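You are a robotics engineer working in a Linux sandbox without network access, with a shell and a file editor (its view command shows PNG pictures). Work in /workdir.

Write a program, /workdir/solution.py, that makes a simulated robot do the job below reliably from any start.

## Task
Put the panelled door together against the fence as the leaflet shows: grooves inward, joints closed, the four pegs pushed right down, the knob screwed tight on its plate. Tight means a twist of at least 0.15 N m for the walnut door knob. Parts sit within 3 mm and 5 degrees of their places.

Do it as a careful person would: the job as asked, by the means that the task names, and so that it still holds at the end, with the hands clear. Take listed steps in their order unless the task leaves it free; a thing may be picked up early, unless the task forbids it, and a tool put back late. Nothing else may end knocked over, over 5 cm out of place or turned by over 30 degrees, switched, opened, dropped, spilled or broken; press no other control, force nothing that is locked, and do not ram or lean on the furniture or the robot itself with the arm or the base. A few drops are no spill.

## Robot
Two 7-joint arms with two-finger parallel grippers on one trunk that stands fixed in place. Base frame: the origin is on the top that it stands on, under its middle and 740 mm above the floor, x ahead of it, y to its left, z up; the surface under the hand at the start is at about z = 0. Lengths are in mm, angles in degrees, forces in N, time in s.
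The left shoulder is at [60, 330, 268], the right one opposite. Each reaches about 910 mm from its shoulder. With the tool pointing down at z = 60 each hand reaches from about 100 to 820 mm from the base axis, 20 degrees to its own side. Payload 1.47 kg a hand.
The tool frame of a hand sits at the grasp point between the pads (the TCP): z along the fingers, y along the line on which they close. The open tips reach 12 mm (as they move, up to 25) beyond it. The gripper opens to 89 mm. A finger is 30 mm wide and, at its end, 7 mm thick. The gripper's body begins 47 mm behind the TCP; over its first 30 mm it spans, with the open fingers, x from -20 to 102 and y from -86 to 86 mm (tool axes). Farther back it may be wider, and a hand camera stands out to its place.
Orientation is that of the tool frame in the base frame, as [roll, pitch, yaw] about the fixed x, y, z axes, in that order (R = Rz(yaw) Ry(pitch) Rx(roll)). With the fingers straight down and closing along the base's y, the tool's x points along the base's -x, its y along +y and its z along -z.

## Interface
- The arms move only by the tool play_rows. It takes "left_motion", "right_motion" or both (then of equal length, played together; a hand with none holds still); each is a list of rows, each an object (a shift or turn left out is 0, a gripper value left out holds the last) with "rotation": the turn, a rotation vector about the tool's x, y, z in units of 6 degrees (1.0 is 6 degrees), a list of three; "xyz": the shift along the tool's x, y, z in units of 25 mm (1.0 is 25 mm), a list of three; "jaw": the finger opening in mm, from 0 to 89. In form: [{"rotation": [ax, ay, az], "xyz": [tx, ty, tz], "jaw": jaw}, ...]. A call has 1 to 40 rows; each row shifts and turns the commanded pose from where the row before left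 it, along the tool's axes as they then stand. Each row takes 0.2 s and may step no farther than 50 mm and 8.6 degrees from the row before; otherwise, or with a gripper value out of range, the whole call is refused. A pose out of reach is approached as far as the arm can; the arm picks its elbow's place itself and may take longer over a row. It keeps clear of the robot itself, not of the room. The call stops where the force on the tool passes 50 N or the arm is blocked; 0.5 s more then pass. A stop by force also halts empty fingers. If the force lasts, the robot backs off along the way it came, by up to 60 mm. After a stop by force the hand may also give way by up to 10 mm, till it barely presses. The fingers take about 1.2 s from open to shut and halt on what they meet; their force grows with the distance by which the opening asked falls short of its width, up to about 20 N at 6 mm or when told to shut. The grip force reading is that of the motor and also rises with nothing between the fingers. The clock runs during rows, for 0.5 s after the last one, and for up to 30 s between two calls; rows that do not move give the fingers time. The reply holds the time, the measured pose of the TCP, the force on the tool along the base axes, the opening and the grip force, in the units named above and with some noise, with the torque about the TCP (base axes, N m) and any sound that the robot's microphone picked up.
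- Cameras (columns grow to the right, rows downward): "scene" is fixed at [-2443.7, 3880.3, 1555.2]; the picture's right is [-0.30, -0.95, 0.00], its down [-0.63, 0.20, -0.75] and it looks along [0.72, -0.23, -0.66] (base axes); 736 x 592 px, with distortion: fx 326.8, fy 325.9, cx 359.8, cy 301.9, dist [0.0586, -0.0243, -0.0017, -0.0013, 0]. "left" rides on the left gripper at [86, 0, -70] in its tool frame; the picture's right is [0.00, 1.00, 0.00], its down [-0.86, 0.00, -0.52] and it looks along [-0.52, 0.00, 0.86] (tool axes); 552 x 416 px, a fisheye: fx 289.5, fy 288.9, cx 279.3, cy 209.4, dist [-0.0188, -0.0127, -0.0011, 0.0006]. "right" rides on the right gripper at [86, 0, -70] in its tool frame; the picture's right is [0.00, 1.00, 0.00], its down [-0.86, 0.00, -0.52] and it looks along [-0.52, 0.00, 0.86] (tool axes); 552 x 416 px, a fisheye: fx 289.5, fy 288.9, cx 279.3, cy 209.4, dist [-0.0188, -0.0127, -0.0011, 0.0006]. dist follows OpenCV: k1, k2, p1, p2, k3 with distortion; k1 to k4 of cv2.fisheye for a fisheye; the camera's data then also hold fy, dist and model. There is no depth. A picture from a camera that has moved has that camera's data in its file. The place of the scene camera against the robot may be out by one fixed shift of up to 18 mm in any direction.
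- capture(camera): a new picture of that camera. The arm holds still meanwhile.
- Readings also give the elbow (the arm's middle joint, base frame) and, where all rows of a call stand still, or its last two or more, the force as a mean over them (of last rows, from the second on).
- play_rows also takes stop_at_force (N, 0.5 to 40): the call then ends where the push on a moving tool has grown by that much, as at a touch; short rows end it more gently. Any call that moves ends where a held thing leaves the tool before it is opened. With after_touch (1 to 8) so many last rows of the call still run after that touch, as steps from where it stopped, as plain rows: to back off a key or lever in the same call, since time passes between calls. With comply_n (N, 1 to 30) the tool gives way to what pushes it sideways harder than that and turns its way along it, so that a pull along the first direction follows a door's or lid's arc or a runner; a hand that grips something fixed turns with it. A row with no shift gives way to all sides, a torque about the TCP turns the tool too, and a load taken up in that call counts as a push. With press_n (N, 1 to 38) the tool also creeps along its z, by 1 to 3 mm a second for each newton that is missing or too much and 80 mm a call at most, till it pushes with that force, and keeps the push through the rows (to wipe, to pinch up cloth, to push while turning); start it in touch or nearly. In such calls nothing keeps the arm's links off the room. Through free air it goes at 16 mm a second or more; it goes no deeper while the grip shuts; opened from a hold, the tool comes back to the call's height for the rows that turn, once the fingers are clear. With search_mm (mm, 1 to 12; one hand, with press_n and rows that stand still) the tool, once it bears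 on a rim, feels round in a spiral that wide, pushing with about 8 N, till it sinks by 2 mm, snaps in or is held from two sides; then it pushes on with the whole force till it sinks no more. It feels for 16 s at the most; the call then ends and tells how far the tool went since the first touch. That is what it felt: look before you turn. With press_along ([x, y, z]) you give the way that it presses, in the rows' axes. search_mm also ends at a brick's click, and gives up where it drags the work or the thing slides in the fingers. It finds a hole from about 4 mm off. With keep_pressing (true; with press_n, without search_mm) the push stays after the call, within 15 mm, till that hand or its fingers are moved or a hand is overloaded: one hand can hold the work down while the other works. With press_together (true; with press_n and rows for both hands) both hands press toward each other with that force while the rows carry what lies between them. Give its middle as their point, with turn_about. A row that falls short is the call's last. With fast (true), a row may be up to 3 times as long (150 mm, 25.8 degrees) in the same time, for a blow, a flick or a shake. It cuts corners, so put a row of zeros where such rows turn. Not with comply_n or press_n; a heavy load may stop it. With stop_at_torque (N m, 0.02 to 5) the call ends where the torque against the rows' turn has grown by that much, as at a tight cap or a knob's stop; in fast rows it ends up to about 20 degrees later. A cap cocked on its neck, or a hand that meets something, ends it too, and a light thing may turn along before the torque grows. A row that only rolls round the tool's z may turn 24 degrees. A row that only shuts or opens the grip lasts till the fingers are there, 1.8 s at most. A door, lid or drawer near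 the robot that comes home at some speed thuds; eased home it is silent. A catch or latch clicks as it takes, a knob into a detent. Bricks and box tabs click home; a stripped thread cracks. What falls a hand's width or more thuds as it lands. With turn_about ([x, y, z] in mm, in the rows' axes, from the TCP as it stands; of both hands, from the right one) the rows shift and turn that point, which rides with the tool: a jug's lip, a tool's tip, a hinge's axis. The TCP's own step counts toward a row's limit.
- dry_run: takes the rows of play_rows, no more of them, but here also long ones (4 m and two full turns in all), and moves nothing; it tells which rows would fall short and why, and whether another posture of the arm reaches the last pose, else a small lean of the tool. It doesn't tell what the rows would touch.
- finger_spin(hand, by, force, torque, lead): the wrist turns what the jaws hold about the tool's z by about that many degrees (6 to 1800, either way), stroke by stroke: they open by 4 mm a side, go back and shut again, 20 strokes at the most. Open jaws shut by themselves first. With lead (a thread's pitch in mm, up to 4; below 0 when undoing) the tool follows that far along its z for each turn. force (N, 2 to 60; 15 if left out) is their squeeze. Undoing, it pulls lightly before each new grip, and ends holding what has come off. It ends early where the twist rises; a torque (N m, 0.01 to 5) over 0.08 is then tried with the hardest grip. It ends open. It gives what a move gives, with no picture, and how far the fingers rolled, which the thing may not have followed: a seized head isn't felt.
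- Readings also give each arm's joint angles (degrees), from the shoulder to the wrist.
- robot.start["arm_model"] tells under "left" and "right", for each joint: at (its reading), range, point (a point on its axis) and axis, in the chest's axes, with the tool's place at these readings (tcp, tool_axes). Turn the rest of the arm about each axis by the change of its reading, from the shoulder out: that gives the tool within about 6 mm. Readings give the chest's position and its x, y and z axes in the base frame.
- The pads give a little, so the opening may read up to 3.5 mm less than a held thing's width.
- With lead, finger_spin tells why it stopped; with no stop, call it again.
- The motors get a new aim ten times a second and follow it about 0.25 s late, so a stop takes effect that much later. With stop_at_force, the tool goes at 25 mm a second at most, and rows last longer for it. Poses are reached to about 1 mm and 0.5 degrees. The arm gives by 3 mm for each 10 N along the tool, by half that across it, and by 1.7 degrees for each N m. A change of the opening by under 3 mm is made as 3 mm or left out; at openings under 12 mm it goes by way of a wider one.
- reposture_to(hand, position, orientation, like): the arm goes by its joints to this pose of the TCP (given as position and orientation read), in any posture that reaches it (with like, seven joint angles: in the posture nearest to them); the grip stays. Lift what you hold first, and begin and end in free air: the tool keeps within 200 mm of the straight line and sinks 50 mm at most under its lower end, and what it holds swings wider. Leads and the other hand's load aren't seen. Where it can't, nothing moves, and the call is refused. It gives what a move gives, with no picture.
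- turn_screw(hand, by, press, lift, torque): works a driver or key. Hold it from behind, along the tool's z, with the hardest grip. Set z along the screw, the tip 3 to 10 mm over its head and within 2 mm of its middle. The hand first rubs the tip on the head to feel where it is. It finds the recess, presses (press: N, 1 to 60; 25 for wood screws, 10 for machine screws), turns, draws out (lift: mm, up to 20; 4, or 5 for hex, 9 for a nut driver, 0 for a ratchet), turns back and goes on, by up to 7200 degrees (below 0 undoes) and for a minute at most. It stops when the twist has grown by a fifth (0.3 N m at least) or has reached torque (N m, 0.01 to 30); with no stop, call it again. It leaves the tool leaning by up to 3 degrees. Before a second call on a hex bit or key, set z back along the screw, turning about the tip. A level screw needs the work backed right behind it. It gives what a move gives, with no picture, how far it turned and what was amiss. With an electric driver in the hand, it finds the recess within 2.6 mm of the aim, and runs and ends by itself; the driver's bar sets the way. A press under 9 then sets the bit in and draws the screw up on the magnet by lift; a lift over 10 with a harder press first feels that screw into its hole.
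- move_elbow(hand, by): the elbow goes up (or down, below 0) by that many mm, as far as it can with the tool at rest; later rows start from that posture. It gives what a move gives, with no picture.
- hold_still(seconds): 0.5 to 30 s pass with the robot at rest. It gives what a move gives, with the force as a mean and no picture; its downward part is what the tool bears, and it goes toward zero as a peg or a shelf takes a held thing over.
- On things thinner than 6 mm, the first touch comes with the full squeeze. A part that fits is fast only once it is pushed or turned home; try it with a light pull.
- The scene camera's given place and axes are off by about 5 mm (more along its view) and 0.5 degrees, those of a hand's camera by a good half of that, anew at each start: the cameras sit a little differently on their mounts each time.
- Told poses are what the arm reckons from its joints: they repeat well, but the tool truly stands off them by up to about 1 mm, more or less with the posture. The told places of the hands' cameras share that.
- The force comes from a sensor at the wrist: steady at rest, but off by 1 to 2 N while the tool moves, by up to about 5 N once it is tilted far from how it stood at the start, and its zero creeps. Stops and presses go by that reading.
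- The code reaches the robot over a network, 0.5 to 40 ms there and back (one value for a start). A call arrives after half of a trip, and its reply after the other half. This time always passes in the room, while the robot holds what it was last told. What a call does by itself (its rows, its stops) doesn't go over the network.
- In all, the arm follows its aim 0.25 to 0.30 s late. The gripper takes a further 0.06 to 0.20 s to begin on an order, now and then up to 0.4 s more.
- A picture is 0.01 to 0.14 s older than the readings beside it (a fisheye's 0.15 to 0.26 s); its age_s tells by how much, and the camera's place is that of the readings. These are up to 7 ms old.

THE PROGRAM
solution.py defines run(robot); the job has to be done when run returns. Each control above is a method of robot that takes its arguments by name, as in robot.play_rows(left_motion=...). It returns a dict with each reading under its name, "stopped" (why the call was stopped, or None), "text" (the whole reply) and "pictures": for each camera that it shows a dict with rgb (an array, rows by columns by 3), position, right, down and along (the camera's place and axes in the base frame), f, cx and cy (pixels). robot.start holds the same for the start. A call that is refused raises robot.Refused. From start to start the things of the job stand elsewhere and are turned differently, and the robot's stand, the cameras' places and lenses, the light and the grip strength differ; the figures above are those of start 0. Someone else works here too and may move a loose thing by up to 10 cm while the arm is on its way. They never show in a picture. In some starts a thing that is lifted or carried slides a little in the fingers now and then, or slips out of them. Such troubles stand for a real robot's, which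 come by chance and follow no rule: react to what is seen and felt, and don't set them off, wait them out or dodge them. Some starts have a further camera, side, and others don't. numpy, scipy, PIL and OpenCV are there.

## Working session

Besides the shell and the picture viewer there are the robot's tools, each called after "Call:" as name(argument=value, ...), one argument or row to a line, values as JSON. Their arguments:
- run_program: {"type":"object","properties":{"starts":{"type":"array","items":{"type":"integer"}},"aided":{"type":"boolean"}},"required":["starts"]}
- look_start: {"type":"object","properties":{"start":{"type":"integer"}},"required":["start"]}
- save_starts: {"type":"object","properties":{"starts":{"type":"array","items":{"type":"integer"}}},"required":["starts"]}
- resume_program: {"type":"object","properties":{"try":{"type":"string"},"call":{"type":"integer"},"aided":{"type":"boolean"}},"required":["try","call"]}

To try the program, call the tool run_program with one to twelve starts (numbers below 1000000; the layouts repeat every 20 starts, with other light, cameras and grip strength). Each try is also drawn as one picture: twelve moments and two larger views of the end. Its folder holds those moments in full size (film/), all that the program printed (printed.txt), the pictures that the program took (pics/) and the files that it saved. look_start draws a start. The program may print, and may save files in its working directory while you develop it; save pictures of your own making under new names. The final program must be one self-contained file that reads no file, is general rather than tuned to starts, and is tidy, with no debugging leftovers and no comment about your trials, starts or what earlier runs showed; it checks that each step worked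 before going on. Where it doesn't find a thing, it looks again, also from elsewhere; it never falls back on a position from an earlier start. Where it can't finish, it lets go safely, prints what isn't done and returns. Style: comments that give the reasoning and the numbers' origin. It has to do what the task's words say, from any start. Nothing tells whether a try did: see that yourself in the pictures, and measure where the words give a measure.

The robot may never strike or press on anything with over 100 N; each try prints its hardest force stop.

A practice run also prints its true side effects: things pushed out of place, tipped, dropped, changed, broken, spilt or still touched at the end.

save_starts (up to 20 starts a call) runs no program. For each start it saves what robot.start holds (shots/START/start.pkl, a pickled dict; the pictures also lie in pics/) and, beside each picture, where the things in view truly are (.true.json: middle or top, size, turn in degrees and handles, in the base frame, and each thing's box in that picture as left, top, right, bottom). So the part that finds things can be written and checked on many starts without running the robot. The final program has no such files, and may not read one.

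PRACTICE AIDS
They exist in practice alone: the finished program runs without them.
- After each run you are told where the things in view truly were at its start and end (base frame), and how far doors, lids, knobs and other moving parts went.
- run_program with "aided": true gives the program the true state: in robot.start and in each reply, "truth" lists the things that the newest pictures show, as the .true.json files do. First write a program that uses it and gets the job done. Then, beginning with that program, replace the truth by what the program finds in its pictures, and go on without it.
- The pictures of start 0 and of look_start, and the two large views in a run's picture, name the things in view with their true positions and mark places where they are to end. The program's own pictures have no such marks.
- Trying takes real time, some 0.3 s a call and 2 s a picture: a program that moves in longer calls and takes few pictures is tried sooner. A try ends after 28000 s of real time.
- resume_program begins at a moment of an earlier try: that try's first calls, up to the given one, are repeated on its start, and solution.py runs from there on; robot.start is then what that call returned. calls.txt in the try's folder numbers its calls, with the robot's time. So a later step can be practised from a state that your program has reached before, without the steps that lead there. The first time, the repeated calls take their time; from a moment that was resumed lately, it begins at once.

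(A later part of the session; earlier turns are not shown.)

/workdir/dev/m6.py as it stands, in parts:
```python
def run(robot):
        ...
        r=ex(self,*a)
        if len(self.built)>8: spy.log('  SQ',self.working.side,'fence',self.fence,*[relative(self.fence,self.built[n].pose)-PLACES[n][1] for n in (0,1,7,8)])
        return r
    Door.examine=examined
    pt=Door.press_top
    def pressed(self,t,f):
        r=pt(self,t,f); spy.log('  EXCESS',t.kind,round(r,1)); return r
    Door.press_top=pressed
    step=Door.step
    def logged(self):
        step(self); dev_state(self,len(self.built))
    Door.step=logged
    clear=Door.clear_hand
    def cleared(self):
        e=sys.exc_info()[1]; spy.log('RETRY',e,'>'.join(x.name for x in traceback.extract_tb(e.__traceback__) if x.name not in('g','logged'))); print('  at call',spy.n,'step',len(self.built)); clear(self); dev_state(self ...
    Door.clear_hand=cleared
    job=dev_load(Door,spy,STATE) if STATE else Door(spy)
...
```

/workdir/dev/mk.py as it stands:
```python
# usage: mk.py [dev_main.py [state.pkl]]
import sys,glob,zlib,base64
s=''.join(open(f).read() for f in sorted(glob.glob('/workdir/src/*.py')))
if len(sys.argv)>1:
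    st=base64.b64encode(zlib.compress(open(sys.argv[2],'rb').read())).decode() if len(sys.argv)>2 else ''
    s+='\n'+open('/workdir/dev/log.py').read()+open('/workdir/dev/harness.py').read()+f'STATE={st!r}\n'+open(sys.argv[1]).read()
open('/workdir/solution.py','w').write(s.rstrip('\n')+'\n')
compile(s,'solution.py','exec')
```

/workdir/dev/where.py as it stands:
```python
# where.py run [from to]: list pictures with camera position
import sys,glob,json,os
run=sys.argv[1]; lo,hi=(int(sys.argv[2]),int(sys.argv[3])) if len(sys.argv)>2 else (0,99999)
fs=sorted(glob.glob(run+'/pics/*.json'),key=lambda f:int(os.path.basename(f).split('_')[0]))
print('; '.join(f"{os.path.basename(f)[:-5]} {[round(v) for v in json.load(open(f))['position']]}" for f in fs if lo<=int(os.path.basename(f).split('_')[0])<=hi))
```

```bash
cd /workdir; cat src/g_door.py
```

```text
# --------------------------------------------------------------------------
# The door, in the leaflet's order
# --------------------------------------------------------------------------

# Places in the fence's axes. They follow from the parts' sizes: stiles 36 wide, rails
# 108 between the shoulders, and three equal openings of 46 between the rails.
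PLACES = [("hinge stile", (-18, 0, 90)), ("end rail", (-90, 113, 180)), ("panel", (-90, 72, 0)),
          ("narrow rail", (-90, 36, 0)), ("panel", (-90, 0, 0)), ("narrow rail", (-90, -36, 0)),
          ("panel", (-90, -72, 0)), ("end rail", (-90, -113, 0)), ("knob stile", (-162, 0, -90))]
# The hole farthest from the block comes first, while there is a choice of pegs to reach it with.
PEGS = [(stile, hole) for stile in (0, 8) for hole in PEG_HOLES]
STEPS = [kind for kind, _ in PLACES] + ["peg"] * len(PEGS) + ["plate", "knob"]

END_RAILS, KNOB_STILE = (1, 7), 8
# Each push closes up the 2 mm of play between the inner parts toward +y. The frame
# is set off the other way by a third of that, so that no part ends far from its place.
OFF_CENTRE = -0.6
REVERSIBLE = ("panel", "narrow rail")  # the same either way round

# Where each is laid down, from its place: clear of its joint (tenons are 26 long, the fence's
# arms 30) and with room for a finger beside it, or behind a tenon.
LAID = [(-38, 0), (-34, 0)] + [(-14, -29)] * 5 + [(-34, -22), (-46, 0)]
GROOVE_END = 123.0  # a stile's groove ends with the mortise, 126 mm from its middle; 3 are kept to spare
STILE_SHORT = -18.0  # how far a stile can go in with a finger still in front of it
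# A rail is led by its rear tenon, as the panel leaves no room for a finger beside its body.
BY_TENON, TENON_TIP = Hold(24, 3, ()), 79.5
# Where to try a hole, along and across the pads. It takes a thing from 0.8 mm off; the
# pads centre the thing across, so only along them can it be far out.
PECKS = [(0, 0), (1.2, 0), (-1.2, 0), (0.6, 1.1), (-0.6, -1.1), (-0.6, 1.1), (0.6, -1.1),
         (2.5, 0), (-2.5, 0), (3.8, 0), (-3.8, 0)]
PITCH = 1.0  # the knob goes down its 6.5 mm of thread in six turns
TWIST = 0.22  # N m: the 0.15 asked for, and a margin for the wrist's sensor
# A peg or the knob is felt by a press aimed 6 mm below where its top should be. A stretched arm
# reads up to 3 mm low under that load, so only a reading near the full depth means that it is gone.
PRESS, TOO_LOW, TOO_HIGH = 25.0, -4.5, 2.0
ATTEMPTS = 8  # for each step


class Door(Handling):
    @property
    def end_rails(self):
        return [self.built[number] for number in END_RAILS]

    def free_end(self, rail):
        """The tip of an end rail's rear tenon, in the fence's axes."""
        tips = [relative(self.fence, compose(rail.pose, [x, 0, 0]))[:2] for x in (-TENON_TIP, TENON_TIP)]
        return min(tips, key=tuple)

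    def frame(self, number):
        """The axes in which a part has its place: the fence's, but shifted to the parts that it has
        to meet. Those are measured in the same picture as it is, so that the arm's errors cancel."""
        if number == 0:
            return compose(self.fence, [0, OFF_CENTRE, 0])
        if number == KNOB_STILE:
            shift = np.mean([self.free_end(rail) for rail in self.end_rails], axis=0) + [90 + TENON_TIP, 0]
        else:
            shift = relative(self.fence, self.built[0].pose)[:2] - PLACES[0][1][:2]
        return compose(self.fence, [*shift, 0])

    def place(self, number, dx=0.0, dy=0.0):
        return compose(self.frame(number), np.add(PLACES[number][1], [dx, dy, 0]))

    def misplacement(self, number, part, period=180):
        """How far the part is from its place, in the fence's axes."""
        dx, dy, turn = relative(self.frame(number), part.pose) - PLACES[number][1]
        return dx, dy, wrap(turn, period)

    @staticmethod
    def swing(dy, turn):
        """How far aside such a misplacement puts the tip of an end rail's rear tenon."""
        return dy - TENON_TIP * math.radians(turn)

    def lies_ready(self, number, part):
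        """Whether the part is where it gets laid down, or further in, and the right way round."""
        dx, dy, turn = self.misplacement(number, part, 180 if part.kind in REVERSIBLE else 360)
        return (part.groove_known and abs(turn) < 7
                and LAID[number][0] - 12 < dx < 4 and LAID[number][1] - 12 < dy < 8)

    def choose(self, number):
        """Of equal parts: one on the site, else the nearest one that can be gripped."""
        site = Thing("site", self.fence)
        return min(self.loose_ones(PLACES[number][0]), key=lambda thing: (
            not self.lies_ready(number, thing), not site.heights(thing.to_base(thing.underside)).any(),
            not self.grips(thing, self.room(1, thing)), apart(thing.pose, self.fence)))

    def make_room(self, part, laid, home):
        """Moves off the site what lies where the part and the fingers round it will be."""
        for thing in list(self.loose):
            outline = thing.to_base(thing.underside)
            if thing is not part and (laid.heights(outline, 40).any() or home.heights(outline, 15).any()):
                self.bring(thing, [], Thing("site", self.fence))

    def find_groove(self, rail):
        """An end rail's groove shows as a dark band, but only from well to the side."""
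        darkness = {}
        for side in (1, -1):
            # The camera 140 mm to the side and as high, looking across the rail or along it.
            poses = [hand_pose(compose(compose(rail.pose, [along, 140 * side, 90 * side + turn]), [-86, 0, 180]), 72)
                     for turn in (0, 30, -30, 60, -60) for along in (0, 40, -40)]
            for arm, pose in itertools.islice(self.reachable(poses, OPEN, self.by_turn()), 1):
                self.travel(arm, pose, OPEN)
                view = self.measure(arm, rail)
                face = rail.to_base(lattice([0], [18 * side], [0]) + lattice(np.arange(-45, 46, 2), [0], [15, 10, 3]))
                red = view.colours(face)[:, 0].reshape(-1, 3)
                seen = np.isfinite(red).all(1) & (cast(self.things, view.eye, face[2::3] - view.eye)[0] > 0.98)
                if seen.sum() > 8:
                    upper, middle, lower = np.median(red[seen], axis=0)
                    darkness[side] = 1 - 2 * middle / (upper + lower)
            if abs(darkness.get(side, 0.1) - 0.1) > 0.07:
                break
        if darkness.get(1, 0.1) < darkness.get(-1, 0.1):
            rail.pose[2] += 180
        rail.groove_known = bool(darkness)

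    def examine(self, thing, others, arms):
        """Measures things on the site in one picture from above."""
        middle = relative(self.fence, thing.pose)
        poses = [hand_pose(compose(self.fence, [min(middle[0] + 25, -70) + x, middle[1] + y, 180]), 95)
                 for x in (0, 30) for y in (0, 40)]
        for arm, pose in itertools.islice(self.reachable(poses, 60, arms), 1):
            self.travel(arm, pose, 60)
            return self.measure(arm, thing, others)
        raise Retry(f"no hand can look at the {thing.kind}")

    def inspect(self, number, part, arms):
        """Measures the part along with those that it has to meet, and returns its misplacement."""
        others = self.end_rails if number == KNOB_STILE else self.built[:min(number, 2)] or [self.fixed["fence"]]
        self.examine(part, others, arms)
        return self.misplacement(number, part)

    def staged(self, number, part, dx, dy):
        """The part as it would lie at (dx, dy) from its place, the same end first as now."""
        pose = self.place(number, dx, dy)
        return part.at([*pose[:2], part.pose[2] + wrap(pose[2] - part.pose[2], 180)])

    def leading_grip(self, number, part):
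        """The grip and hold with which the part can be slid all the way to its joint."""
        hold, offset = HOLDS[part.kind], 0.0
        if number in END_RAILS:
            hold, offset = BY_TENON, -math.copysign(TENON_TIP, math.cos(math.radians(part.pose[2] - self.fence[2])))
        ends = [self.staged(number, part, dx, LAID[number][1])
                for dx in (LAID[number][0], STILE_SHORT * ("stile" in part.kind))]
        # Near a shoulder the hand has to lean; past 24 degrees its camera would come down on the door.
        grips = [Grip(arm, offset, turn, lean) for arm in self.arms for turn in (0, 180) for lean in range(-24, 25, 6)]
        for grip in sorted(grips, key=lambda g: (abs(g.lean), g.arm is not self.working,
                                                 abs(g.arm.roll(grip_pose(part, g))))):
            poses = [grip_pose(end, grip, hold) for end in ends]
            if all(grip.arm.reaches(pose) and self.clear_of_tall(hold.width + 4, pose) for pose in poses):
                return grip, hold
        raise Retry(f"no hand can slide the {part.kind}")

    def glide(self, number, part, grip, hold, dx, dy, force):
        """Slides the held part on the table toward (dx, dy) from its place. Returns the dx reached."""
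        # A long part chatters on the table. The hinge stile has no joint to keep level with, and is held over it.
        goal = raised(grip_pose(self.staged(number, part, dx, dy), grip, hold), -0.3 if number else 1.5)
        if hold is BY_TENON:
            goal[2] = grip.arm.pose[2]  # pressed down behind its body, a rail rears up at the front
        self.follow(grip.arm, [goal], step=2, touch=force, rest=2)
        return dx + relative(self.fence, grip.arm.measured())[0] - relative(self.fence, goal)[0]

    def slide(self, number, part, grip, hold, *stops):
        grip = self.seize(part, grip, hold)
        for dx, dy in stops:
            self.glide(number, part, grip, hold, dx, dy, 10)
        part.z = 0.0
        self.release(grip.arm, 6)

    def enter(self, number, part, grip, hold):
        """Leads a stile or an end rail into its joint, which has 2 to 3 mm of play. Where it
        catches, it is drawn back and tried 1 mm aside. Returns whether it went in."""
        rail, (dx, dy, turn) = number in END_RAILS, self.misplacement(number, part)
        # Hand and camera disagree by up to 2 mm, so a rail that is in already is led against its last miss.
        aside = np.clip(part.led - self.swing(dy, turn), -3, 3) if rail and dx > STILE_SHORT else 0.0
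        grip = self.seize(part, grip, hold, 7)
        if dy < -5:
            self.glide(number, part, grip, hold, -30, dy / 2, 10)
        for attempt in range(6):
            if attempt or dx < STILE_SHORT:
                self.glide(number, part, grip, hold, -30 if rail else -34, aside, 10)
            if attempt and number:
                for opening in (hold.width + 7, 0):  # the catch may have tipped it in the pads: let it lie flat
                    grip.arm.set_jaw(opening)
            free = grip.arm.read("torque")[2]
            dx = self.glide(number, part, grip, hold, *((4, aside, 8) if rail else (STILE_SHORT, aside, 4.5)))
            torque = grip.arm.read("torque")[2] - free  # a stile's caught end makes 0.12 N m at 1 N
            entered = dx > STILE_SHORT - 1.2 and (rail or abs(torque) < 0.12)
            if entered:
                break
            # A tenon meets the groove's solid end at dx = -25.5, and its bottom at -20.5.
            too_far_out = number == 0 or (dx < -22) == rail
            aside -= (1 if too_far_out else -1) * np.sign(PLACES[number][1][1] if rail else round(torque, 1))
        else:
            self.glide(number, part, grip, hold, LAID[number][0], 0, 10)
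        part.z, part.led = 0.0, aside
        self.release(grip.arm, 3)
        return entered

    def shove(self, part, heading, back, distance, force, spread):
        """Pushes the part on by `distance` at most, at its face `back` mm behind its middle."""
        contact = compose([*part.pose[:2], self.fence[2] + heading], [-back, 0, 0])
        part.pose[:2] += self.push(contact, distance, force, spread) * turn_z(contact[2])[:2, 0]
        part.pose[2] += wrap(self.fence[2] - part.pose[2], 90)

    def rides_on_stile(self, rail):
        """A tenon on top of the stile looks much like one inside it, but lifts the rail's middle
        by 6 mm. The fingers stop 3 mm over a rail that lies flat, and so do not shift it."""
        return self.press_top(rail.at(rail.pose, 5), 5) > 0

    def advance(self, number, part):
        """Looks at the part and does the next thing that it needs. False once it is home."""
        grip, hold = self.leading_grip(number, part)
        dx, dy, turn = self.inspect(number, part, [grip.arm, *self.arms])
        if "stile" in part.kind:
            if dx > -1.5 and abs(turn) < 0.6:
                return False
            if number == KNOB_STILE and dx < LAID[number][0] + 3 and self.true_rails():
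                self.inspect(number, part, [grip.arm, *self.arms])
            if dx > STILE_SHORT - 1.5 or self.enter(number, part, grip, hold):
                self.shove(part, 0, 18, 6 - self.misplacement(number, part)[0], 12, 70)
        elif number in END_RAILS:
            if dx > STILE_SHORT and self.rides_on_stile(part):
                self.slide(number, part, grip, hold, (LAID[number][0], 0))
            elif dx > -1.2 and abs(self.swing(dy, turn)) < 1.2:
                return False
            else:
                self.enter(number, part, grip, hold)
        elif dx < -1.5 and dy > -25:  # no room for a finger beside it
            self.shove(part, 0, 58.5, -dx, 10, 0 if part.kind == "narrow rail" else 30)
        elif dy < -1.2 or abs(turn) > 1.5:
            if dx < -1.5:
                dy = max(dy, hold.width / 2 - GROOVE_END - PLACES[number][1][1])
                self.slide(number, part, grip, hold, (-8, dy), (0, dy))  # the tongue enters at -4.5
            self.shove(part, 90, hold.width / 2, -self.misplacement(number, part)[1], 10, 50)
        else:
            return False
        return True

    def true_rails(self):
        """The end rails can swing by 2 degrees in their mortises, 5 mm at the free tenons. If
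        these are not as far apart as the knob stile's mortises, sets them anew and says so."""
        left, right = (self.free_end(self.built[rail])[1] - PLACES[rail][1][1] for rail in END_RAILS)
        for rail in END_RAILS if abs(left - right) > 1.8 else ():
            self.settle(rail, self.built[rail])
        return abs(left - right) > 1.8

    def settle(self, number, part):
        if all(self.advance(number, part) for _ in range(5)):
            raise Retry(f"the {part.kind} does not go home")

    def fit(self, number):
        part, laid = self.choose(number), self.place(number, *LAID[number])
        self.make_room(part, part.at(laid), part.at(self.place(number)))
        for _ in range(3):
            if not part.groove_known:
                self.find_groove(part)  # if no camera gets to see it here, one will on the site
            if self.lies_ready(number, part):
                self.settle(number, part)
                return self.done(part)
            turns = (0,) if part.groove_known and part.kind not in REVERSIBLE else (0, 180)
            self.bring(part, [part.at(laid + [0, 0, turn]) for turn in turns])
        raise Retry(f"the {part.kind} does not come to lie by its place")

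    # ---- pegs, plate and knob

    def seats(self, thing, target, spot, z):
        """The thing as it is to stand at height z on a spot of the target, turned every way."""
        return [thing.at([*target.to_base([*spot, 0])[:2], yaw], z) for yaw in range(0, 360, 30)]

    def hold_over(self, thing, seats):
        grip, goal = self.fetch(thing, seats)
        # From this height the camera sees the thing's foot and its seat, one clear of the other.
        self.travel(grip.arm, raised(grip_pose(goal, grip), 38))
        return grip.arm

    def aim(self, arm, target, spot, z):
        """The pose that stands the held thing on its seat, from a picture that shows both."""
        self.check_hold(arm, self.held)
        self.measure(arm, target, [self.held])
        return arm.pose + [*(self.seats(self.held, target, spot, z)[0].origin - self.held.origin), 0, 0, 0]

    def thread(self, arm, target, spot, z, rim):
        """Lowers the held thing to height z past a rim at height `rim`. If it lands on the
        rim it is lifted and tried a little aside: to feel round would drag the door along."""
        thing, home = self.held, self.aim(arm, target, spot, z)
        for along, across in PECKS:
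            aim = home + [*turn_z(home[3]) @ [along, across, 0], 0, 0, 0]
            self.follow(arm, [raised(aim, rim - z + 12)], step=10, rest=1)
            if not self.follow(arm, [raised(aim, rim - z - 5)], step=1.5, touch=4):
                # 2 mm too deep, the arm's give makes 7 N.
                self.follow(arm, [raised(aim, -2)], step=2, touch=15)
                thing.z = z
                return self.release(arm)
            if thing.z > rim + 1.5:
                # An early touch: it has slid down in the fingers, which also misled the aim.
                thing.z = rim
                self.follow(arm, [raised(arm.pose, 38 + z - rim)], step=10, rest=2)
                home = self.aim(arm, target, spot, z)
            else:
                self.follow(arm, [raised(arm.pose, 12)], step=10)
                self.check_hold(arm, thing)
        raise Retry(f"the {thing.kind} does not go in")

    def press_top(self, thing, force):
        """Presses on the thing with the shut fingers, and returns how much too high it stands."""
        for arm, pose in itertools.islice(self.reachable([hand_pose([*thing.pose[:2], yaw], thing.top + tip_depth(0))
                                                          for yaw in self.working.pose[3] + np.arange(0, 360, 30)],
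                                                         0, self.by_turn(), thing), 1):
            self.travel(arm, raised(pose, 25), 0)
            arm.move(raised(pose, -1 - force / 5), step=2, touch=force, rest=2)
            excess = arm.measured()[2] - pose[2]
            self.follow(arm, [raised(pose, 25)], step=25, rest=2)
            return excess
        raise Retry(f"no hand reaches the {thing.kind}")

    def done(self, thing):
        self.loose.remove(thing)
        self.built.append(thing)

    def peg(self, stile, spot):
        hole, pegs = Thing("hole", compose(stile.pose, [*spot, 0]), THICK), self.upright_ones("peg")
        peg = min(pegs, key=lambda peg: apart(peg.pose, hole.pose))
        if apart(peg.pose, hole.pose) > 5:
            # The one with most grips that also serve at the hole.
            room, seats = self.room(1), self.seats(peg, hole, (0, 0), 0.0)
            onward = {grip for seat in seats for grip in self.grips(seat, room)}
            peg = max(pegs, key=lambda peg: len(onward.intersection(self.grips(peg, self.room(1, peg)))))
            self.thread(self.hold_over(peg, seats), hole, (0, 0), 0.0, THICK)
        # Right down, it stands on the table. If it does not get there, the joint is not shut.
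        peg.z = 0.0
        excess = self.press_top(peg, PRESS)
        if excess > TOO_HIGH:
            self.square_up()
        if not TOO_LOW < excess < TOO_HIGH:
            raise Retry("the peg is not right down")
        self.done(peg)

    def plate(self):
        plate, stile = self.loose_ones("plate")[0], self.built[KNOB_STILE]
        if plate.kind == "plate (tipped)":
            # It stays on its rim only within 9 degrees of upright: put down aslant in the open, it lies flat.
            grip, spot = self.fetch(plate, [], Thing("site", self.fence))
            self.lay(plate, grip._replace(lean=20), spot)
            raise Retry("the plate was tipped")
        if apart(plate.pose, stile.to_base([*STUD, 0])) > 3:
            arm = self.hold_over(plate, self.seats(plate, stile, STUD, THICK))
            self.thread(arm, stile, STUD, THICK, STUD_TOP)
            self.measure(arm, plate, [stile])
        if apart(plate.pose, stile.to_base([*STUD, 0])) > 3:
            raise Retry("the plate is not on the stud")
        self.done(plate)

    def screw(self, arm):
        """Turns the knob between the fingers, and returns whether the twist was reached."""
        self.carrying = None  # on its thread, it would lift the door with it
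        for _ in range(5):
            arm.reading = self.robot.finger_spin(hand=arm.side, by=1800, lead=PITCH, torque=TWIST)
            if arm.reading["stopped"]:
                break
        arm.pose, tight = arm.measured(), "torque" in (arm.reading["stopped"] or "")
        self.release(arm, 0)
        return tight

    def knob(self):
        knob, plate = self.upright_ones("knob")[0], self.built[-1]
        if apart(knob.pose, plate.pose) > 5:
            arm = self.hold_over(knob, self.seats(knob, plate, (0, 0), plate.top))
            for _ in range(2):
                home = self.aim(arm, plate, (0, 0), plate.top)
                self.follow(arm, [raised(home, 20)], step=10, rest=1)
                self.follow(arm, [raised(home, 2)], step=1.2, touch=4)
                if knob.z < STUD_TOP + 2:
                    break
                knob.z = STUD_TOP  # an early touch: it has slid down in the fingers
                self.follow(arm, [raised(arm.pose, 32)], step=10, rest=2)
        for _ in range(3):
            if not self.held:
                grips = self.grips(knob, self.room(1, knob))
                if not grips:
                    break
                arm = self.seize(knob, min(grips, key=lambda grip: self.effort(knob, grip, knob))).arm
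            knob.z = plate.top
            tight, excess = self.screw(arm), self.press_top(knob, PRESS)
            if excess < TOO_LOW:
                raise Retry("the knob has come off the stud")
            if tight and excess < TOO_HIGH:
                return self.done(knob)
            knob.z += excess
        raise Retry("the knob is not tight")

    def square_up(self):
        """Screwing may have shifted or racked the door: centres its stiles, and closes it up against the fence."""
        stile = self.built[KNOB_STILE]
        for attempt in range(5):
            self.examine(self.fixed["fence"], self.end_rails, self.by_turn())  # as this arm sees it
            self.inspect(KNOB_STILE, stile, self.by_turn())
            dx, aside, turn = relative(self.frame(0), stile.pose) - PLACES[KNOB_STILE][1]
            # The hinge stile has no free rim left, but the rails lie midway between the stiles.
            hinge_aside = sum(relative(self.frame(0), rail.pose)[1] for rail in self.end_rails) - aside
            # Hand and camera may never agree to 1.2 mm, so each attempt allows more.
            centred = max(abs(aside), abs(hinge_aside)) < 0.8 + 0.4 * attempt
            if attempt and centred and dx > -2.5 and abs(wrap(turn)) < 0.8:
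                return
            # The fingers push on the door's edge, just clear of the fence's arm and at the knob stile's end.
            for x, off in ((-62, hinge_aside), (-162, aside)):
                if abs(off) > 1.2:
                    side = np.sign(off)
                    self.push(compose(self.frame(0), [x, 131 * side + off, -90 * side]), abs(off), 15, 14)
            self.shove(stile, 0, 18, 6 - dx, 12, 70)
            for number in END_RAILS:  # they have come along, even if the next picture does not show it
                self.built[number].pose = self.place(number)
        raise Retry("the door does not lie square against the fence")

    # ---- the whole job

    def step(self):
        number = len(self.built)
        if number < len(PLACES):
            self.fit(number)
        elif STEPS[number] == "peg":
            stile, hole = PEGS[number - len(PLACES)]
            self.peg(self.built[stile], hole)
        elif STEPS[number] == "plate":
            self.plate()
        else:
            self.knob()

    def build(self):
        self.get_up()
        troubles = Counter()
        while troubles[len(self.built)] < ATTEMPTS:
            try:
                survey = self.survey()
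                if not self.calibrated:
                    self.calibrate(survey)
                for board in [thing for thing in self.loose if thing.z == ASKEW][:1]:
                    self.sweep(board)
                    raise Retry(f"the {board.kind} lay askew")
                while len(self.built) < len(STEPS):
                    self.step()
                return self.square_up()
            except (Retry, self.robot.Refused) as trouble:
                print(f"Looking again: {trouble}.")
                troubles[len(self.built)] += 1
                if not isinstance(trouble, Slip):
                    self.failed.append((self.working, self.working.goal))
                self.clear_hand()
        raise GiveUp("too much went wrong")

    def clear_hand(self):
        try:
            self.let_go()
        except (Retry, self.robot.Refused) as trouble:
            print(f"While letting go: {trouble}.")


def run(robot):
    door = Door(robot)
    try:
        door.build()
        print("The door is together.")
    except (GiveUp, Retry, robot.Refused) as trouble:
        print(f"Stopped: {trouble}. Not done: {', '.join(STEPS[len(door.built):] or ['squaring up'])}.")
        door.clear_hand()
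    try:
        door.rise(door.working)
    except (Retry, robot.Refused) as trouble:
        print(f"The hand stays low: {trouble}.")
```

```bash
cd /workdir; python3 dev/where.py runs/054_start189 0 9999 | cut -c1-4200; cat dev/sheet.py
```

```text
000_left [289, 108, 394]; 000_scene [-2000, -663, 1513]; 000_side [-2181, 3946, 1509]; 000_right [210, -653, 373]; 009_right [485, -170, 389]; 012_right [478, -582, 389]; 015_right [418, -512, 389]; 018_right [477, -158, 391]; 022_right [337, -384, 389]; 026_left [477, 132, 390]; 028_left [393, 102, 391]; 031_left [391, 302, 200]; 033_left [474, 188, 200]; 036_left [339, 148, 200]; 043_right [261, -109, 199]; 045_right [403, -116, 199]; 048_right [348, -246, 199]; 051_right [269, 110, 144]; 060_right [383, -75, 143]; 063_right [456, -161, 164]; 082_right [457, -161, 165]; 085_right [111, -133, 141]; 088_right [290, -68, 145]; 098_right [400, -48, 142]; 100_right [426, -48, 164]; 110_right [456, -48, 164]; 117_right [181, -124, 145]; 127_right [139, 45, 144]; 135_left [332, -344, 142]; 144_left [420, -116, 140]; 146_left [445, -117, 165]; 166_right [456, -87, 164]; 169_right [380, -530, 144]; 179_right [421, -154, 144]; 181_right [446, -155, 164]; 196_right [456, -122, 165]; 199_right [264, -688, 141]; 209_right [403, -190, 139]; 211_right [446, -190, 165]; 226_right [456, -158, 164]; 232_right [456, -161, 164]; 234_right [138, 44, 144]; 244_right [421, -226, 144]; 246_right [446, -228, 165]; 260_right [456, -197, 164]; 264_right [145, -533, 143]; 269_right [179, -567, 144]; 271_right [335, -465, 141]; 279_right [456, -263, 140]; 281_right [447, -263, 164]; 296_right [456, -233, 164]; 299_right [368, 237, 141]; 306_left [278, 255, 145]; 310_left [313, 257, 145]; 314_left [288, 254, 144]; 318_left [312, 255, 145]; 321_left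 [307, 255, 145]; 325_left [312, 254, 146]; 328_left [324, 254, 144]; 332_left [325, 254, 145]; 335_left [341, 254, 145]; 340_left [342, 254, 145]; 344_right [486, -171, 388]; 347_right [474, -585, 389]; 349_right [417, -516, 389]; 352_right [475, -161, 390]; 354_right [335, -386, 390]; 358_left [475, 129, 389]; 360_left [390, 99, 390]; 363_left [359, 254, 145]; 367_left [360, 254, 144]; 370_left [377, 254, 145]; 374_left [377, 255, 145]; 377_left [392, 254, 145]; 382_left [392, 254, 145]; 385_left [410, 254, 144]; 389_left [410, 254, 145]; 392_left [424, 254, 144]; 396_left [424, 253, 145]; 400_right [485, -171, 389]; 403_right [476, -586, 389]; 406_right [418, -516, 390]; 409_right [475, -161, 390]; 411_right [334, -386, 390]; 414_left [474, 129, 390]; 416_left [390, 98, 390]; 419_left [439, 252, 145]; 423_left [438, 252, 144]; 426_left [459, 253, 145]; 431_left [459, 252, 145]; 434_left [477, 253, 144]; 438_left [476, 253, 143]; 441_left [488, 253, 144]; 445_left [488, 252, 144]; 448_left [506, 253, 144]; 452_left [505, 253, 145]; 456_right [485, -170, 390]; 460_right [475, -587, 390]; 462_right [417, -514, 390]; 465_right [475, -161, 389]; 468_right [335, -386, 390]; 471_left [476, 130, 390]; 473_left [390, 99, 391]; 476_left [521, 253, 145]; 480_left [521, 253, 145]; 483_left [542, 253, 145]; 488_left [541, 253, 145]; 491_left [558, 253, 145]; 495_left [558, 252, 144]; 498_left [573, 264, 145]; 502_left [573, 264, 143]; 505_left [554, 263, 144]; 509_left [554, 264, 145]; 513_right [485, -170, 389]; 516_right [475, -587, 390]; 518_right [418, -516, 390]; 522_right [476, -162, 390]; 524_right [334, -386, 389]; 527_left [475, 130, 391]; 529_left [391, 98, 391]; 532_left [569, 264, 144]; 536_left [569, 264, 145]; 539_left [551, 265, 145]; 543_left [551, 265, 144]; 546_left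 [571, 265, 145]; 550_left [569, 265, 144]; 554_left [552, 266, 145]; 558_left [552, 265, 145]; 561_left [569, 266, 145]; 565_left [567, 266, 145]; 571_right [485, -170, 389]; 574_right [475, -586, 389]; 576_right [417, -515, 390]; 579_right [475, -161, 388]; 581_right [335, -386, 390]; 584_left [475, 130, 390]; 587_left [390, 99, 391]; 590_left [549, 265, 144]; 594_left [548, 265, 145]; 597_left [566, 264, 145]; 601_left [567, 264, 145]; 604_left [547, 264, 145]; 608_left [547, 264, 145]; 611_left [565, 264, 145]; 615_left [565, 264, 144]; 618_left [545, 263, 144]; 622_left [546, 262, 145]; 627_right [486, -170, 389]; 630_right [476, -586, 390]; 632_right [417, -516, 389]; 635_right [475, -162, 389]; 637_right [335, -386, 389]; 640_left [475, 130, 390]; 642_left [390, 99, 390]; 645_left [558, 262, 144]; 649_left [557, 263, 144]; 652_left
# sheet.py run cols scale name1 name2 ...
import sys,cv2,numpy as np
run,cols,sc=sys.argv[1],int(sys.argv[2]),float(sys.argv[3])
ims=[]
for n in sys.argv[4:]:
    im=cv2.imread(f'{run}/pics/{n}.png'); im=cv2.resize(im,None,fx=sc,fy=sc,interpolation=cv2.INTER_CUBIC if sc>1 else cv2.INTER_AREA)
    cv2.putText(im,n,(5,18),0,0.6,(0,255,255),2); ims.append(im)
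while len(ims)%cols: ims.append(ims[0]*0)
cv2.imwrite('/workdir/v/a.png',np.vstack([np.hstack(ims[i:i+cols]) for i in range(0,len(ims),cols)]))
```

View /workdir/runs/054_start189/film.png

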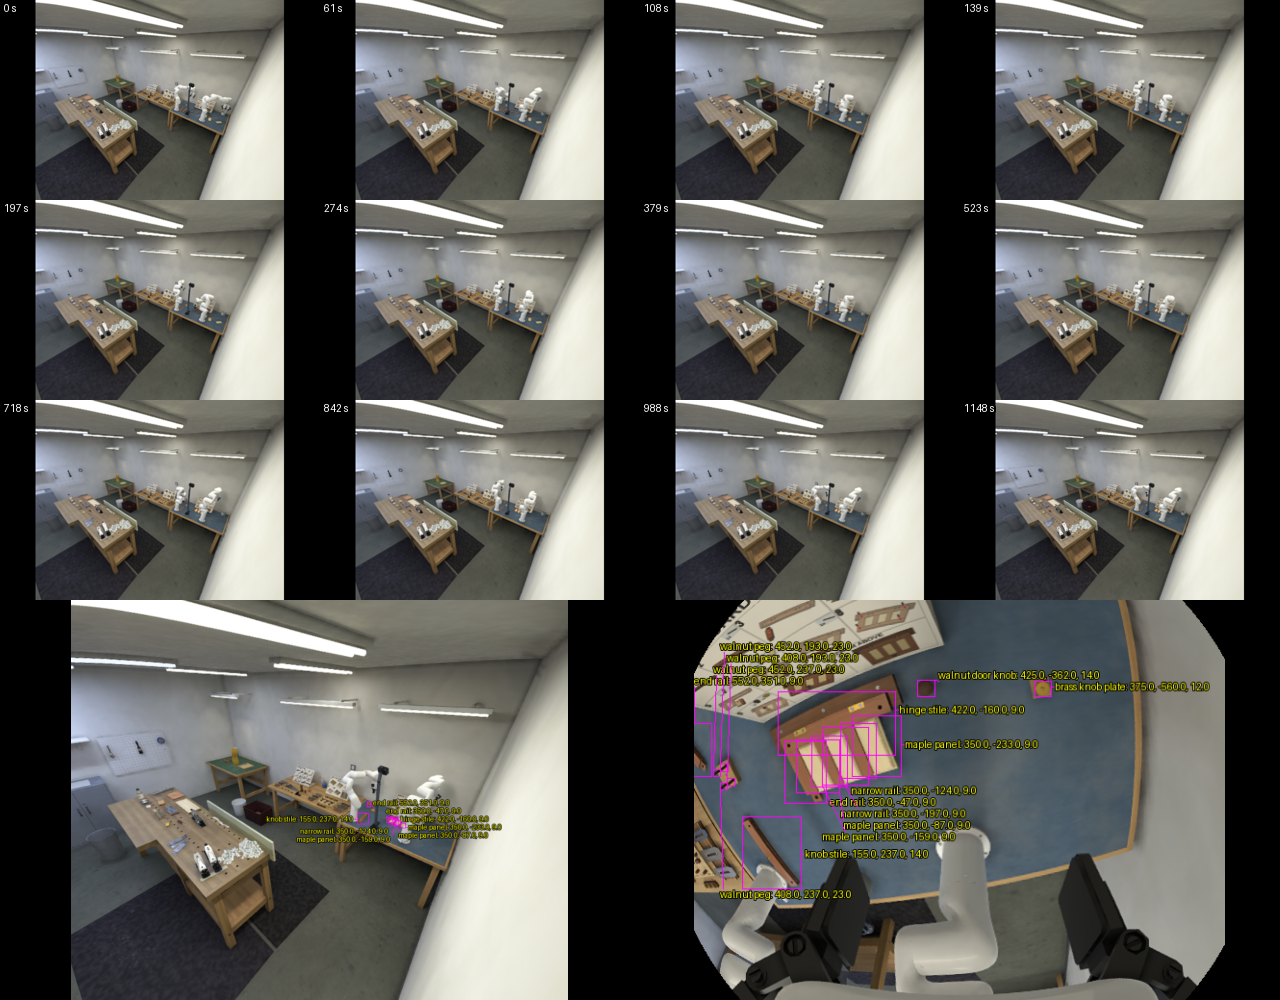

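```bash
cd /workdir; sed -e "s/    step=Door.step/    def stop(self,t): dev_state(self,'drag'); raise KeyError('stop')\n    dg=Door.drag\n    Door.drag=lambda self,t: stop(self,t) if len(self.built)==7 else dg(self,t)\n    step=Door.step/" dev/m6.py > dev/m7.py; python3 dev/mk.py dev/m7.py; grep -n "def stop" -A3 solution.py; cat src/d_arm.py | sed -n 1,140p
```

```text
2026:    def stop(self,t): dev_state(self,'drag'); raise KeyError('stop')
2027-    dg=Door.drag
2028-    Door.drag=lambda self,t: stop(self,t) if len(self.built)==7 else dg(self,t)
2029-    step=Door.step
# --------------------------------------------------------------------------
# Moving
# --------------------------------------------------------------------------

# From the arm model: the wrist lies 247 mm behind the TCP and 76 mm off the tool's
# axis, and the elbow's range puts it 148 to 640 mm from the shoulder. Past a roll of
# 138 degrees the controller swings the elbow far out, toward the walls.
UPPER_ARM, FOREARM, HAND_LENGTH, WRIST_OFFSET = 297.7, 351.2, 247.0, 76.0
WRIST_RANGE, ROLL_RANGE = (156.0, 632.0), 128.0
# The wall may be 265 mm beside a shoulder, and the elbow's housing takes 135 of them.
ELBOW_OUT = 95.0
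OTHER_SHOULDER = 165.0  # nearer than this, the wrist comes up against the other arm


class Arm:
    def __init__(self, robot, side):
        self.robot, self.side, self.reading = robot, side, robot.start
        model = robot.start["arm_model"][side]
        self.shoulder = np.add(model["point"][1], robot.start["chest position"])
        self.handed = np.sign(model["axis"][0][2])  # the left arm's joints count the other way
        self.camera_error = np.zeros(6)
        self.jaw = OPEN
        self.pose = np.zeros(6)
        self.pose = self.goal = self.measured()
        roll = self.handed * self.read("joint angles")[6]
        self.pose[3] += 360 * round((self.roll(self.pose) - roll) / 360)

    def read(self, name):
        return self.reading[f"{self.side}_{name}"]

    def measured(self):
        axes = Rotation.from_euler("xyz", self.read("orientation"), degrees=True).as_matrix()
        lean = math.degrees(math.atan2(math.hypot(*axes[:2, 2]), -axes[2, 2]))
        tilt = lean * unit(np.array([axes[1, 2], -axes[0, 2]]))
        flat = Rotation.from_rotvec([*-tilt, 0.0], degrees=True).as_matrix() @ axes
        yaw = math.degrees(math.atan2(-flat[1, 0], -flat[0, 0]))
        return np.array([*self.read("position"), self.pose[3] + wrap(yaw - self.pose[3]), *tilt @ turn_z(yaw)[:2, :2]])

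    def bearing(self, pose):
        return math.degrees(math.atan2(pose[1] - self.shoulder[1], pose[0] - self.shoulder[0]))

    def roll(self, pose):
        """The last joint's angle: 0 with the camera on the side away from the shoulder."""
        return self.bearing(pose) + 180 - pose[3]

    def unwound(self, pose):
        """The same pose with its yaw counted so that the last joint is within its range."""
        pose = np.array(pose, float)
        pose[3] += 360 * round(self.roll(pose) / 360)
        return pose

    def reaches(self, pose, slack=0.0):
        """Whether the arm gets there with its elbow straight up, and not out behind it."""
        if apart(pose, self.shoulder * [1, -1, 1]) < OTHER_SHOULDER - 5 * slack:
            return False
        back = -hand_axes(pose)[:, 2]
        wrist = pose[:3] + HAND_LENGTH * back - self.shoulder
        outward = unit(wrist * [1, 1, 0])
        wrist -= WRIST_OFFSET * unit(outward - back * (outward @ back))
        span = np.linalg.norm(wrist)
        if not WRIST_RANGE[0] - slack < span < WRIST_RANGE[1] + slack or abs(self.roll(pose)) > ROLL_RANGE + slack:
            return False
        bend = math.acos((UPPER_ARM ** 2 + span ** 2 - FOREARM ** 2) / (2 * UPPER_ARM * span))
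        ahead = UPPER_ARM * math.sin(math.atan2(wrist @ outward, wrist[2]) - bend)
        return min(ahead, 0) * outward[1] * np.sign(self.shoulder[1]) < ELBOW_OUT + slack

    def straighten(self):
        """The elbow drifts sideways as the arm swings round. At its highest it is back in line."""
        elbow = np.subtract(self.read("elbow"), self.shoulder)
        if abs(elbow @ turn_z(self.bearing(self.pose))[:, 1]) > 75:
            self.reading = self.robot.move_elbow(hand=self.side, by=60)

    def play(self, rows, **options):
        self.reading = self.robot.play_rows(**{f"{self.side}_motion": rows}, **options)
        return self.reading["stopped"]

    def move(self, *goals, step=45.0, jaw=None, touch=None, rest=0):
        """Goes through the goals in straight lines. Returns why it stopped short, or None."""
        poses, self.goal = [self.pose], goals[-1]
        for goal in goals:
            change = goal - poses[-1]
            count = math.ceil(max(np.linalg.norm(change[:3]) / step,
                                  (abs(change[3]) + np.linalg.norm(change[4:])) / 8.4) - 1e-6)
            if count and len(poses) > 1:
                poses.append(poses[-1])  # a still row, lest the lagging arm cut the corner
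            poses += list(np.linspace(poses[-1], goal, count + 1)[1:])
        poses += [poses[-1]] * max(rest, len(poses) == 1)
        self.jaw = self.jaw if jaw is None else jaw
        while len(poses) > 1:
            # One call takes 40 rows, and no more of a swing than the elbow stays in line for.
            batch, rows = poses[:41], []
            for a, b in zip(batch, batch[1:]):
                axes = hand_axes(a)
                turn = Rotation.from_matrix(axes.T @ hand_axes(b)).as_rotvec(degrees=True)
                rows.append({"xyz": ((b - a)[:3] @ axes / 25).tolist(), "rotation": (turn / 6).tolist()})
                if abs(self.bearing(b) - self.bearing(batch[0])) > 35 and len(rows) < len(poses) - 5:
                    break
            if jaw is not None:
                rows[0]["jaw"] = float(jaw)
            stopped = self.play(rows, **({"stop_at_force": float(touch)} if touch else {}))
            poses = poses[len(rows):]
            self.pose = self.measured() if stopped else poses[0].copy()
            if stopped:
                return stopped
            if step > 30:
                self.straighten()
        if np.linalg.norm(self.read("force")) < 3:
            if np.linalg.norm((self.measured() - self.pose)[:3]) > 6:
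                self.pose = self.measured()
                return "the arm falls short"
            # Rows add up from the commanded pose, which is never told. In free air the
            # reading shows it, give or take the 0.5 mm by which single moves miss.
            self.pose += (self.measured() - self.pose) * [0.6, 0.6, 0.6, 0.3, 0.3, 0.3]
        return None

    def set_jaw(self, opening):
        """Opens or shuts, waits for the fingers and returns the opening reached."""
        self.jaw = opening
        self.play([{"jaw": float(opening)}])
        return self.read("opening")

    def look(self):
        picture = self.robot.capture(camera=self.side)["pictures"][self.side]
        return View(picture, self.camera_error, self.measured(), self.read("opening"))
```

Call:
run_program(
  starts=[189],
)

```text
start 189: the program ran to its end; ended at 999 s after 442 calls; force stops 0; side effects: none; picture: runs/055_start189/film.png
truly, at the start (base frame, mm): hinge stile middle [185.0, 125.0, 9.0], turned -10.0 degrees; knob stile middle [155.0, 237.0, 14.0], turned -177.0 degrees; end rail middle [215.0, -27.0, 9.0], turned 152.0 degrees; narrow rail middle [370.0, -444.0, 9.0], turned 97.0 degrees; end rail middle [265.0, 339.0, 9.0], turned 30.0 degrees; narrow rail middle [263.0, -153.0, 9.0], turned 160.0 degrees; maple panel middle [248.0, -347.0, 9.0], turned -178.0 degrees; maple panel middle [193.0, -458.0, 9.0], turned 9.0 degrees; maple panel middle [216.0, -639.0, 9.0], turned -45.0 degrees; walnut peg middle [408.0, 237.0, 23.0], turned -90.0 degrees; walnut peg middle [452.0, 237.0, 23.0], turned -90.0 degrees; walnut peg middle [408.0, 193.0, 23.0], turned -90.0 degrees; walnut peg middle [452.0, 193.0, 23.0], turned -90.0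 degrees; brass knob plate middle [375.0, -560.0, 12.0], turned -90.0 degrees; walnut door knob middle [425.0, -362.0, 14.0], turned -25.0 degrees; enamel mug middle [615.0, -660.0, 40.0], turned -50.0 degrees
truly, at the end (base frame, mm): hinge stile middle [422.0, -161.0, 9.0], turned 90.0 degrees; knob stile middle [278.0, -161.0, 14.0], turned -90.0 degrees; end rail middle [350.0, -48.0, 9.0], turned 180.0 degrees; narrow rail middle [350.0, -124.0, 9.0], turned 180.0 degrees; end rail middle [350.0, -274.0, 9.0], turned 0.0 degrees; narrow rail middle [350.0, -195.0, 9.0], turned 0.0 degrees; maple panel middle [350.0, -88.0, 9.0], turned 180.0 degrees; maple panel middle [350.0, -231.0, 9.0], turned 0.0 degrees; maple panel middle [350.0, -159.0, 9.0], turned 0.0 degrees; walnut peg middle [418.0, -47.0, 19.0], turned -75.0 degrees; walnut peg middle [282.0, -274.0, 19.0], turned -135.0 degrees; walnut peg middle [418.0, -273.0, 19.0], turned -105.0 degrees; walnut peg middle [282.0, -48.0, 19.0], turned -105.0 degrees; brass knob plate middle [276.0, -161.0, 20.0], turned -88.0 degrees; walnut door knob middle [275.0, -161.0, 36.0], turned 143.0 degrees
The door is together.
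real 1265
```

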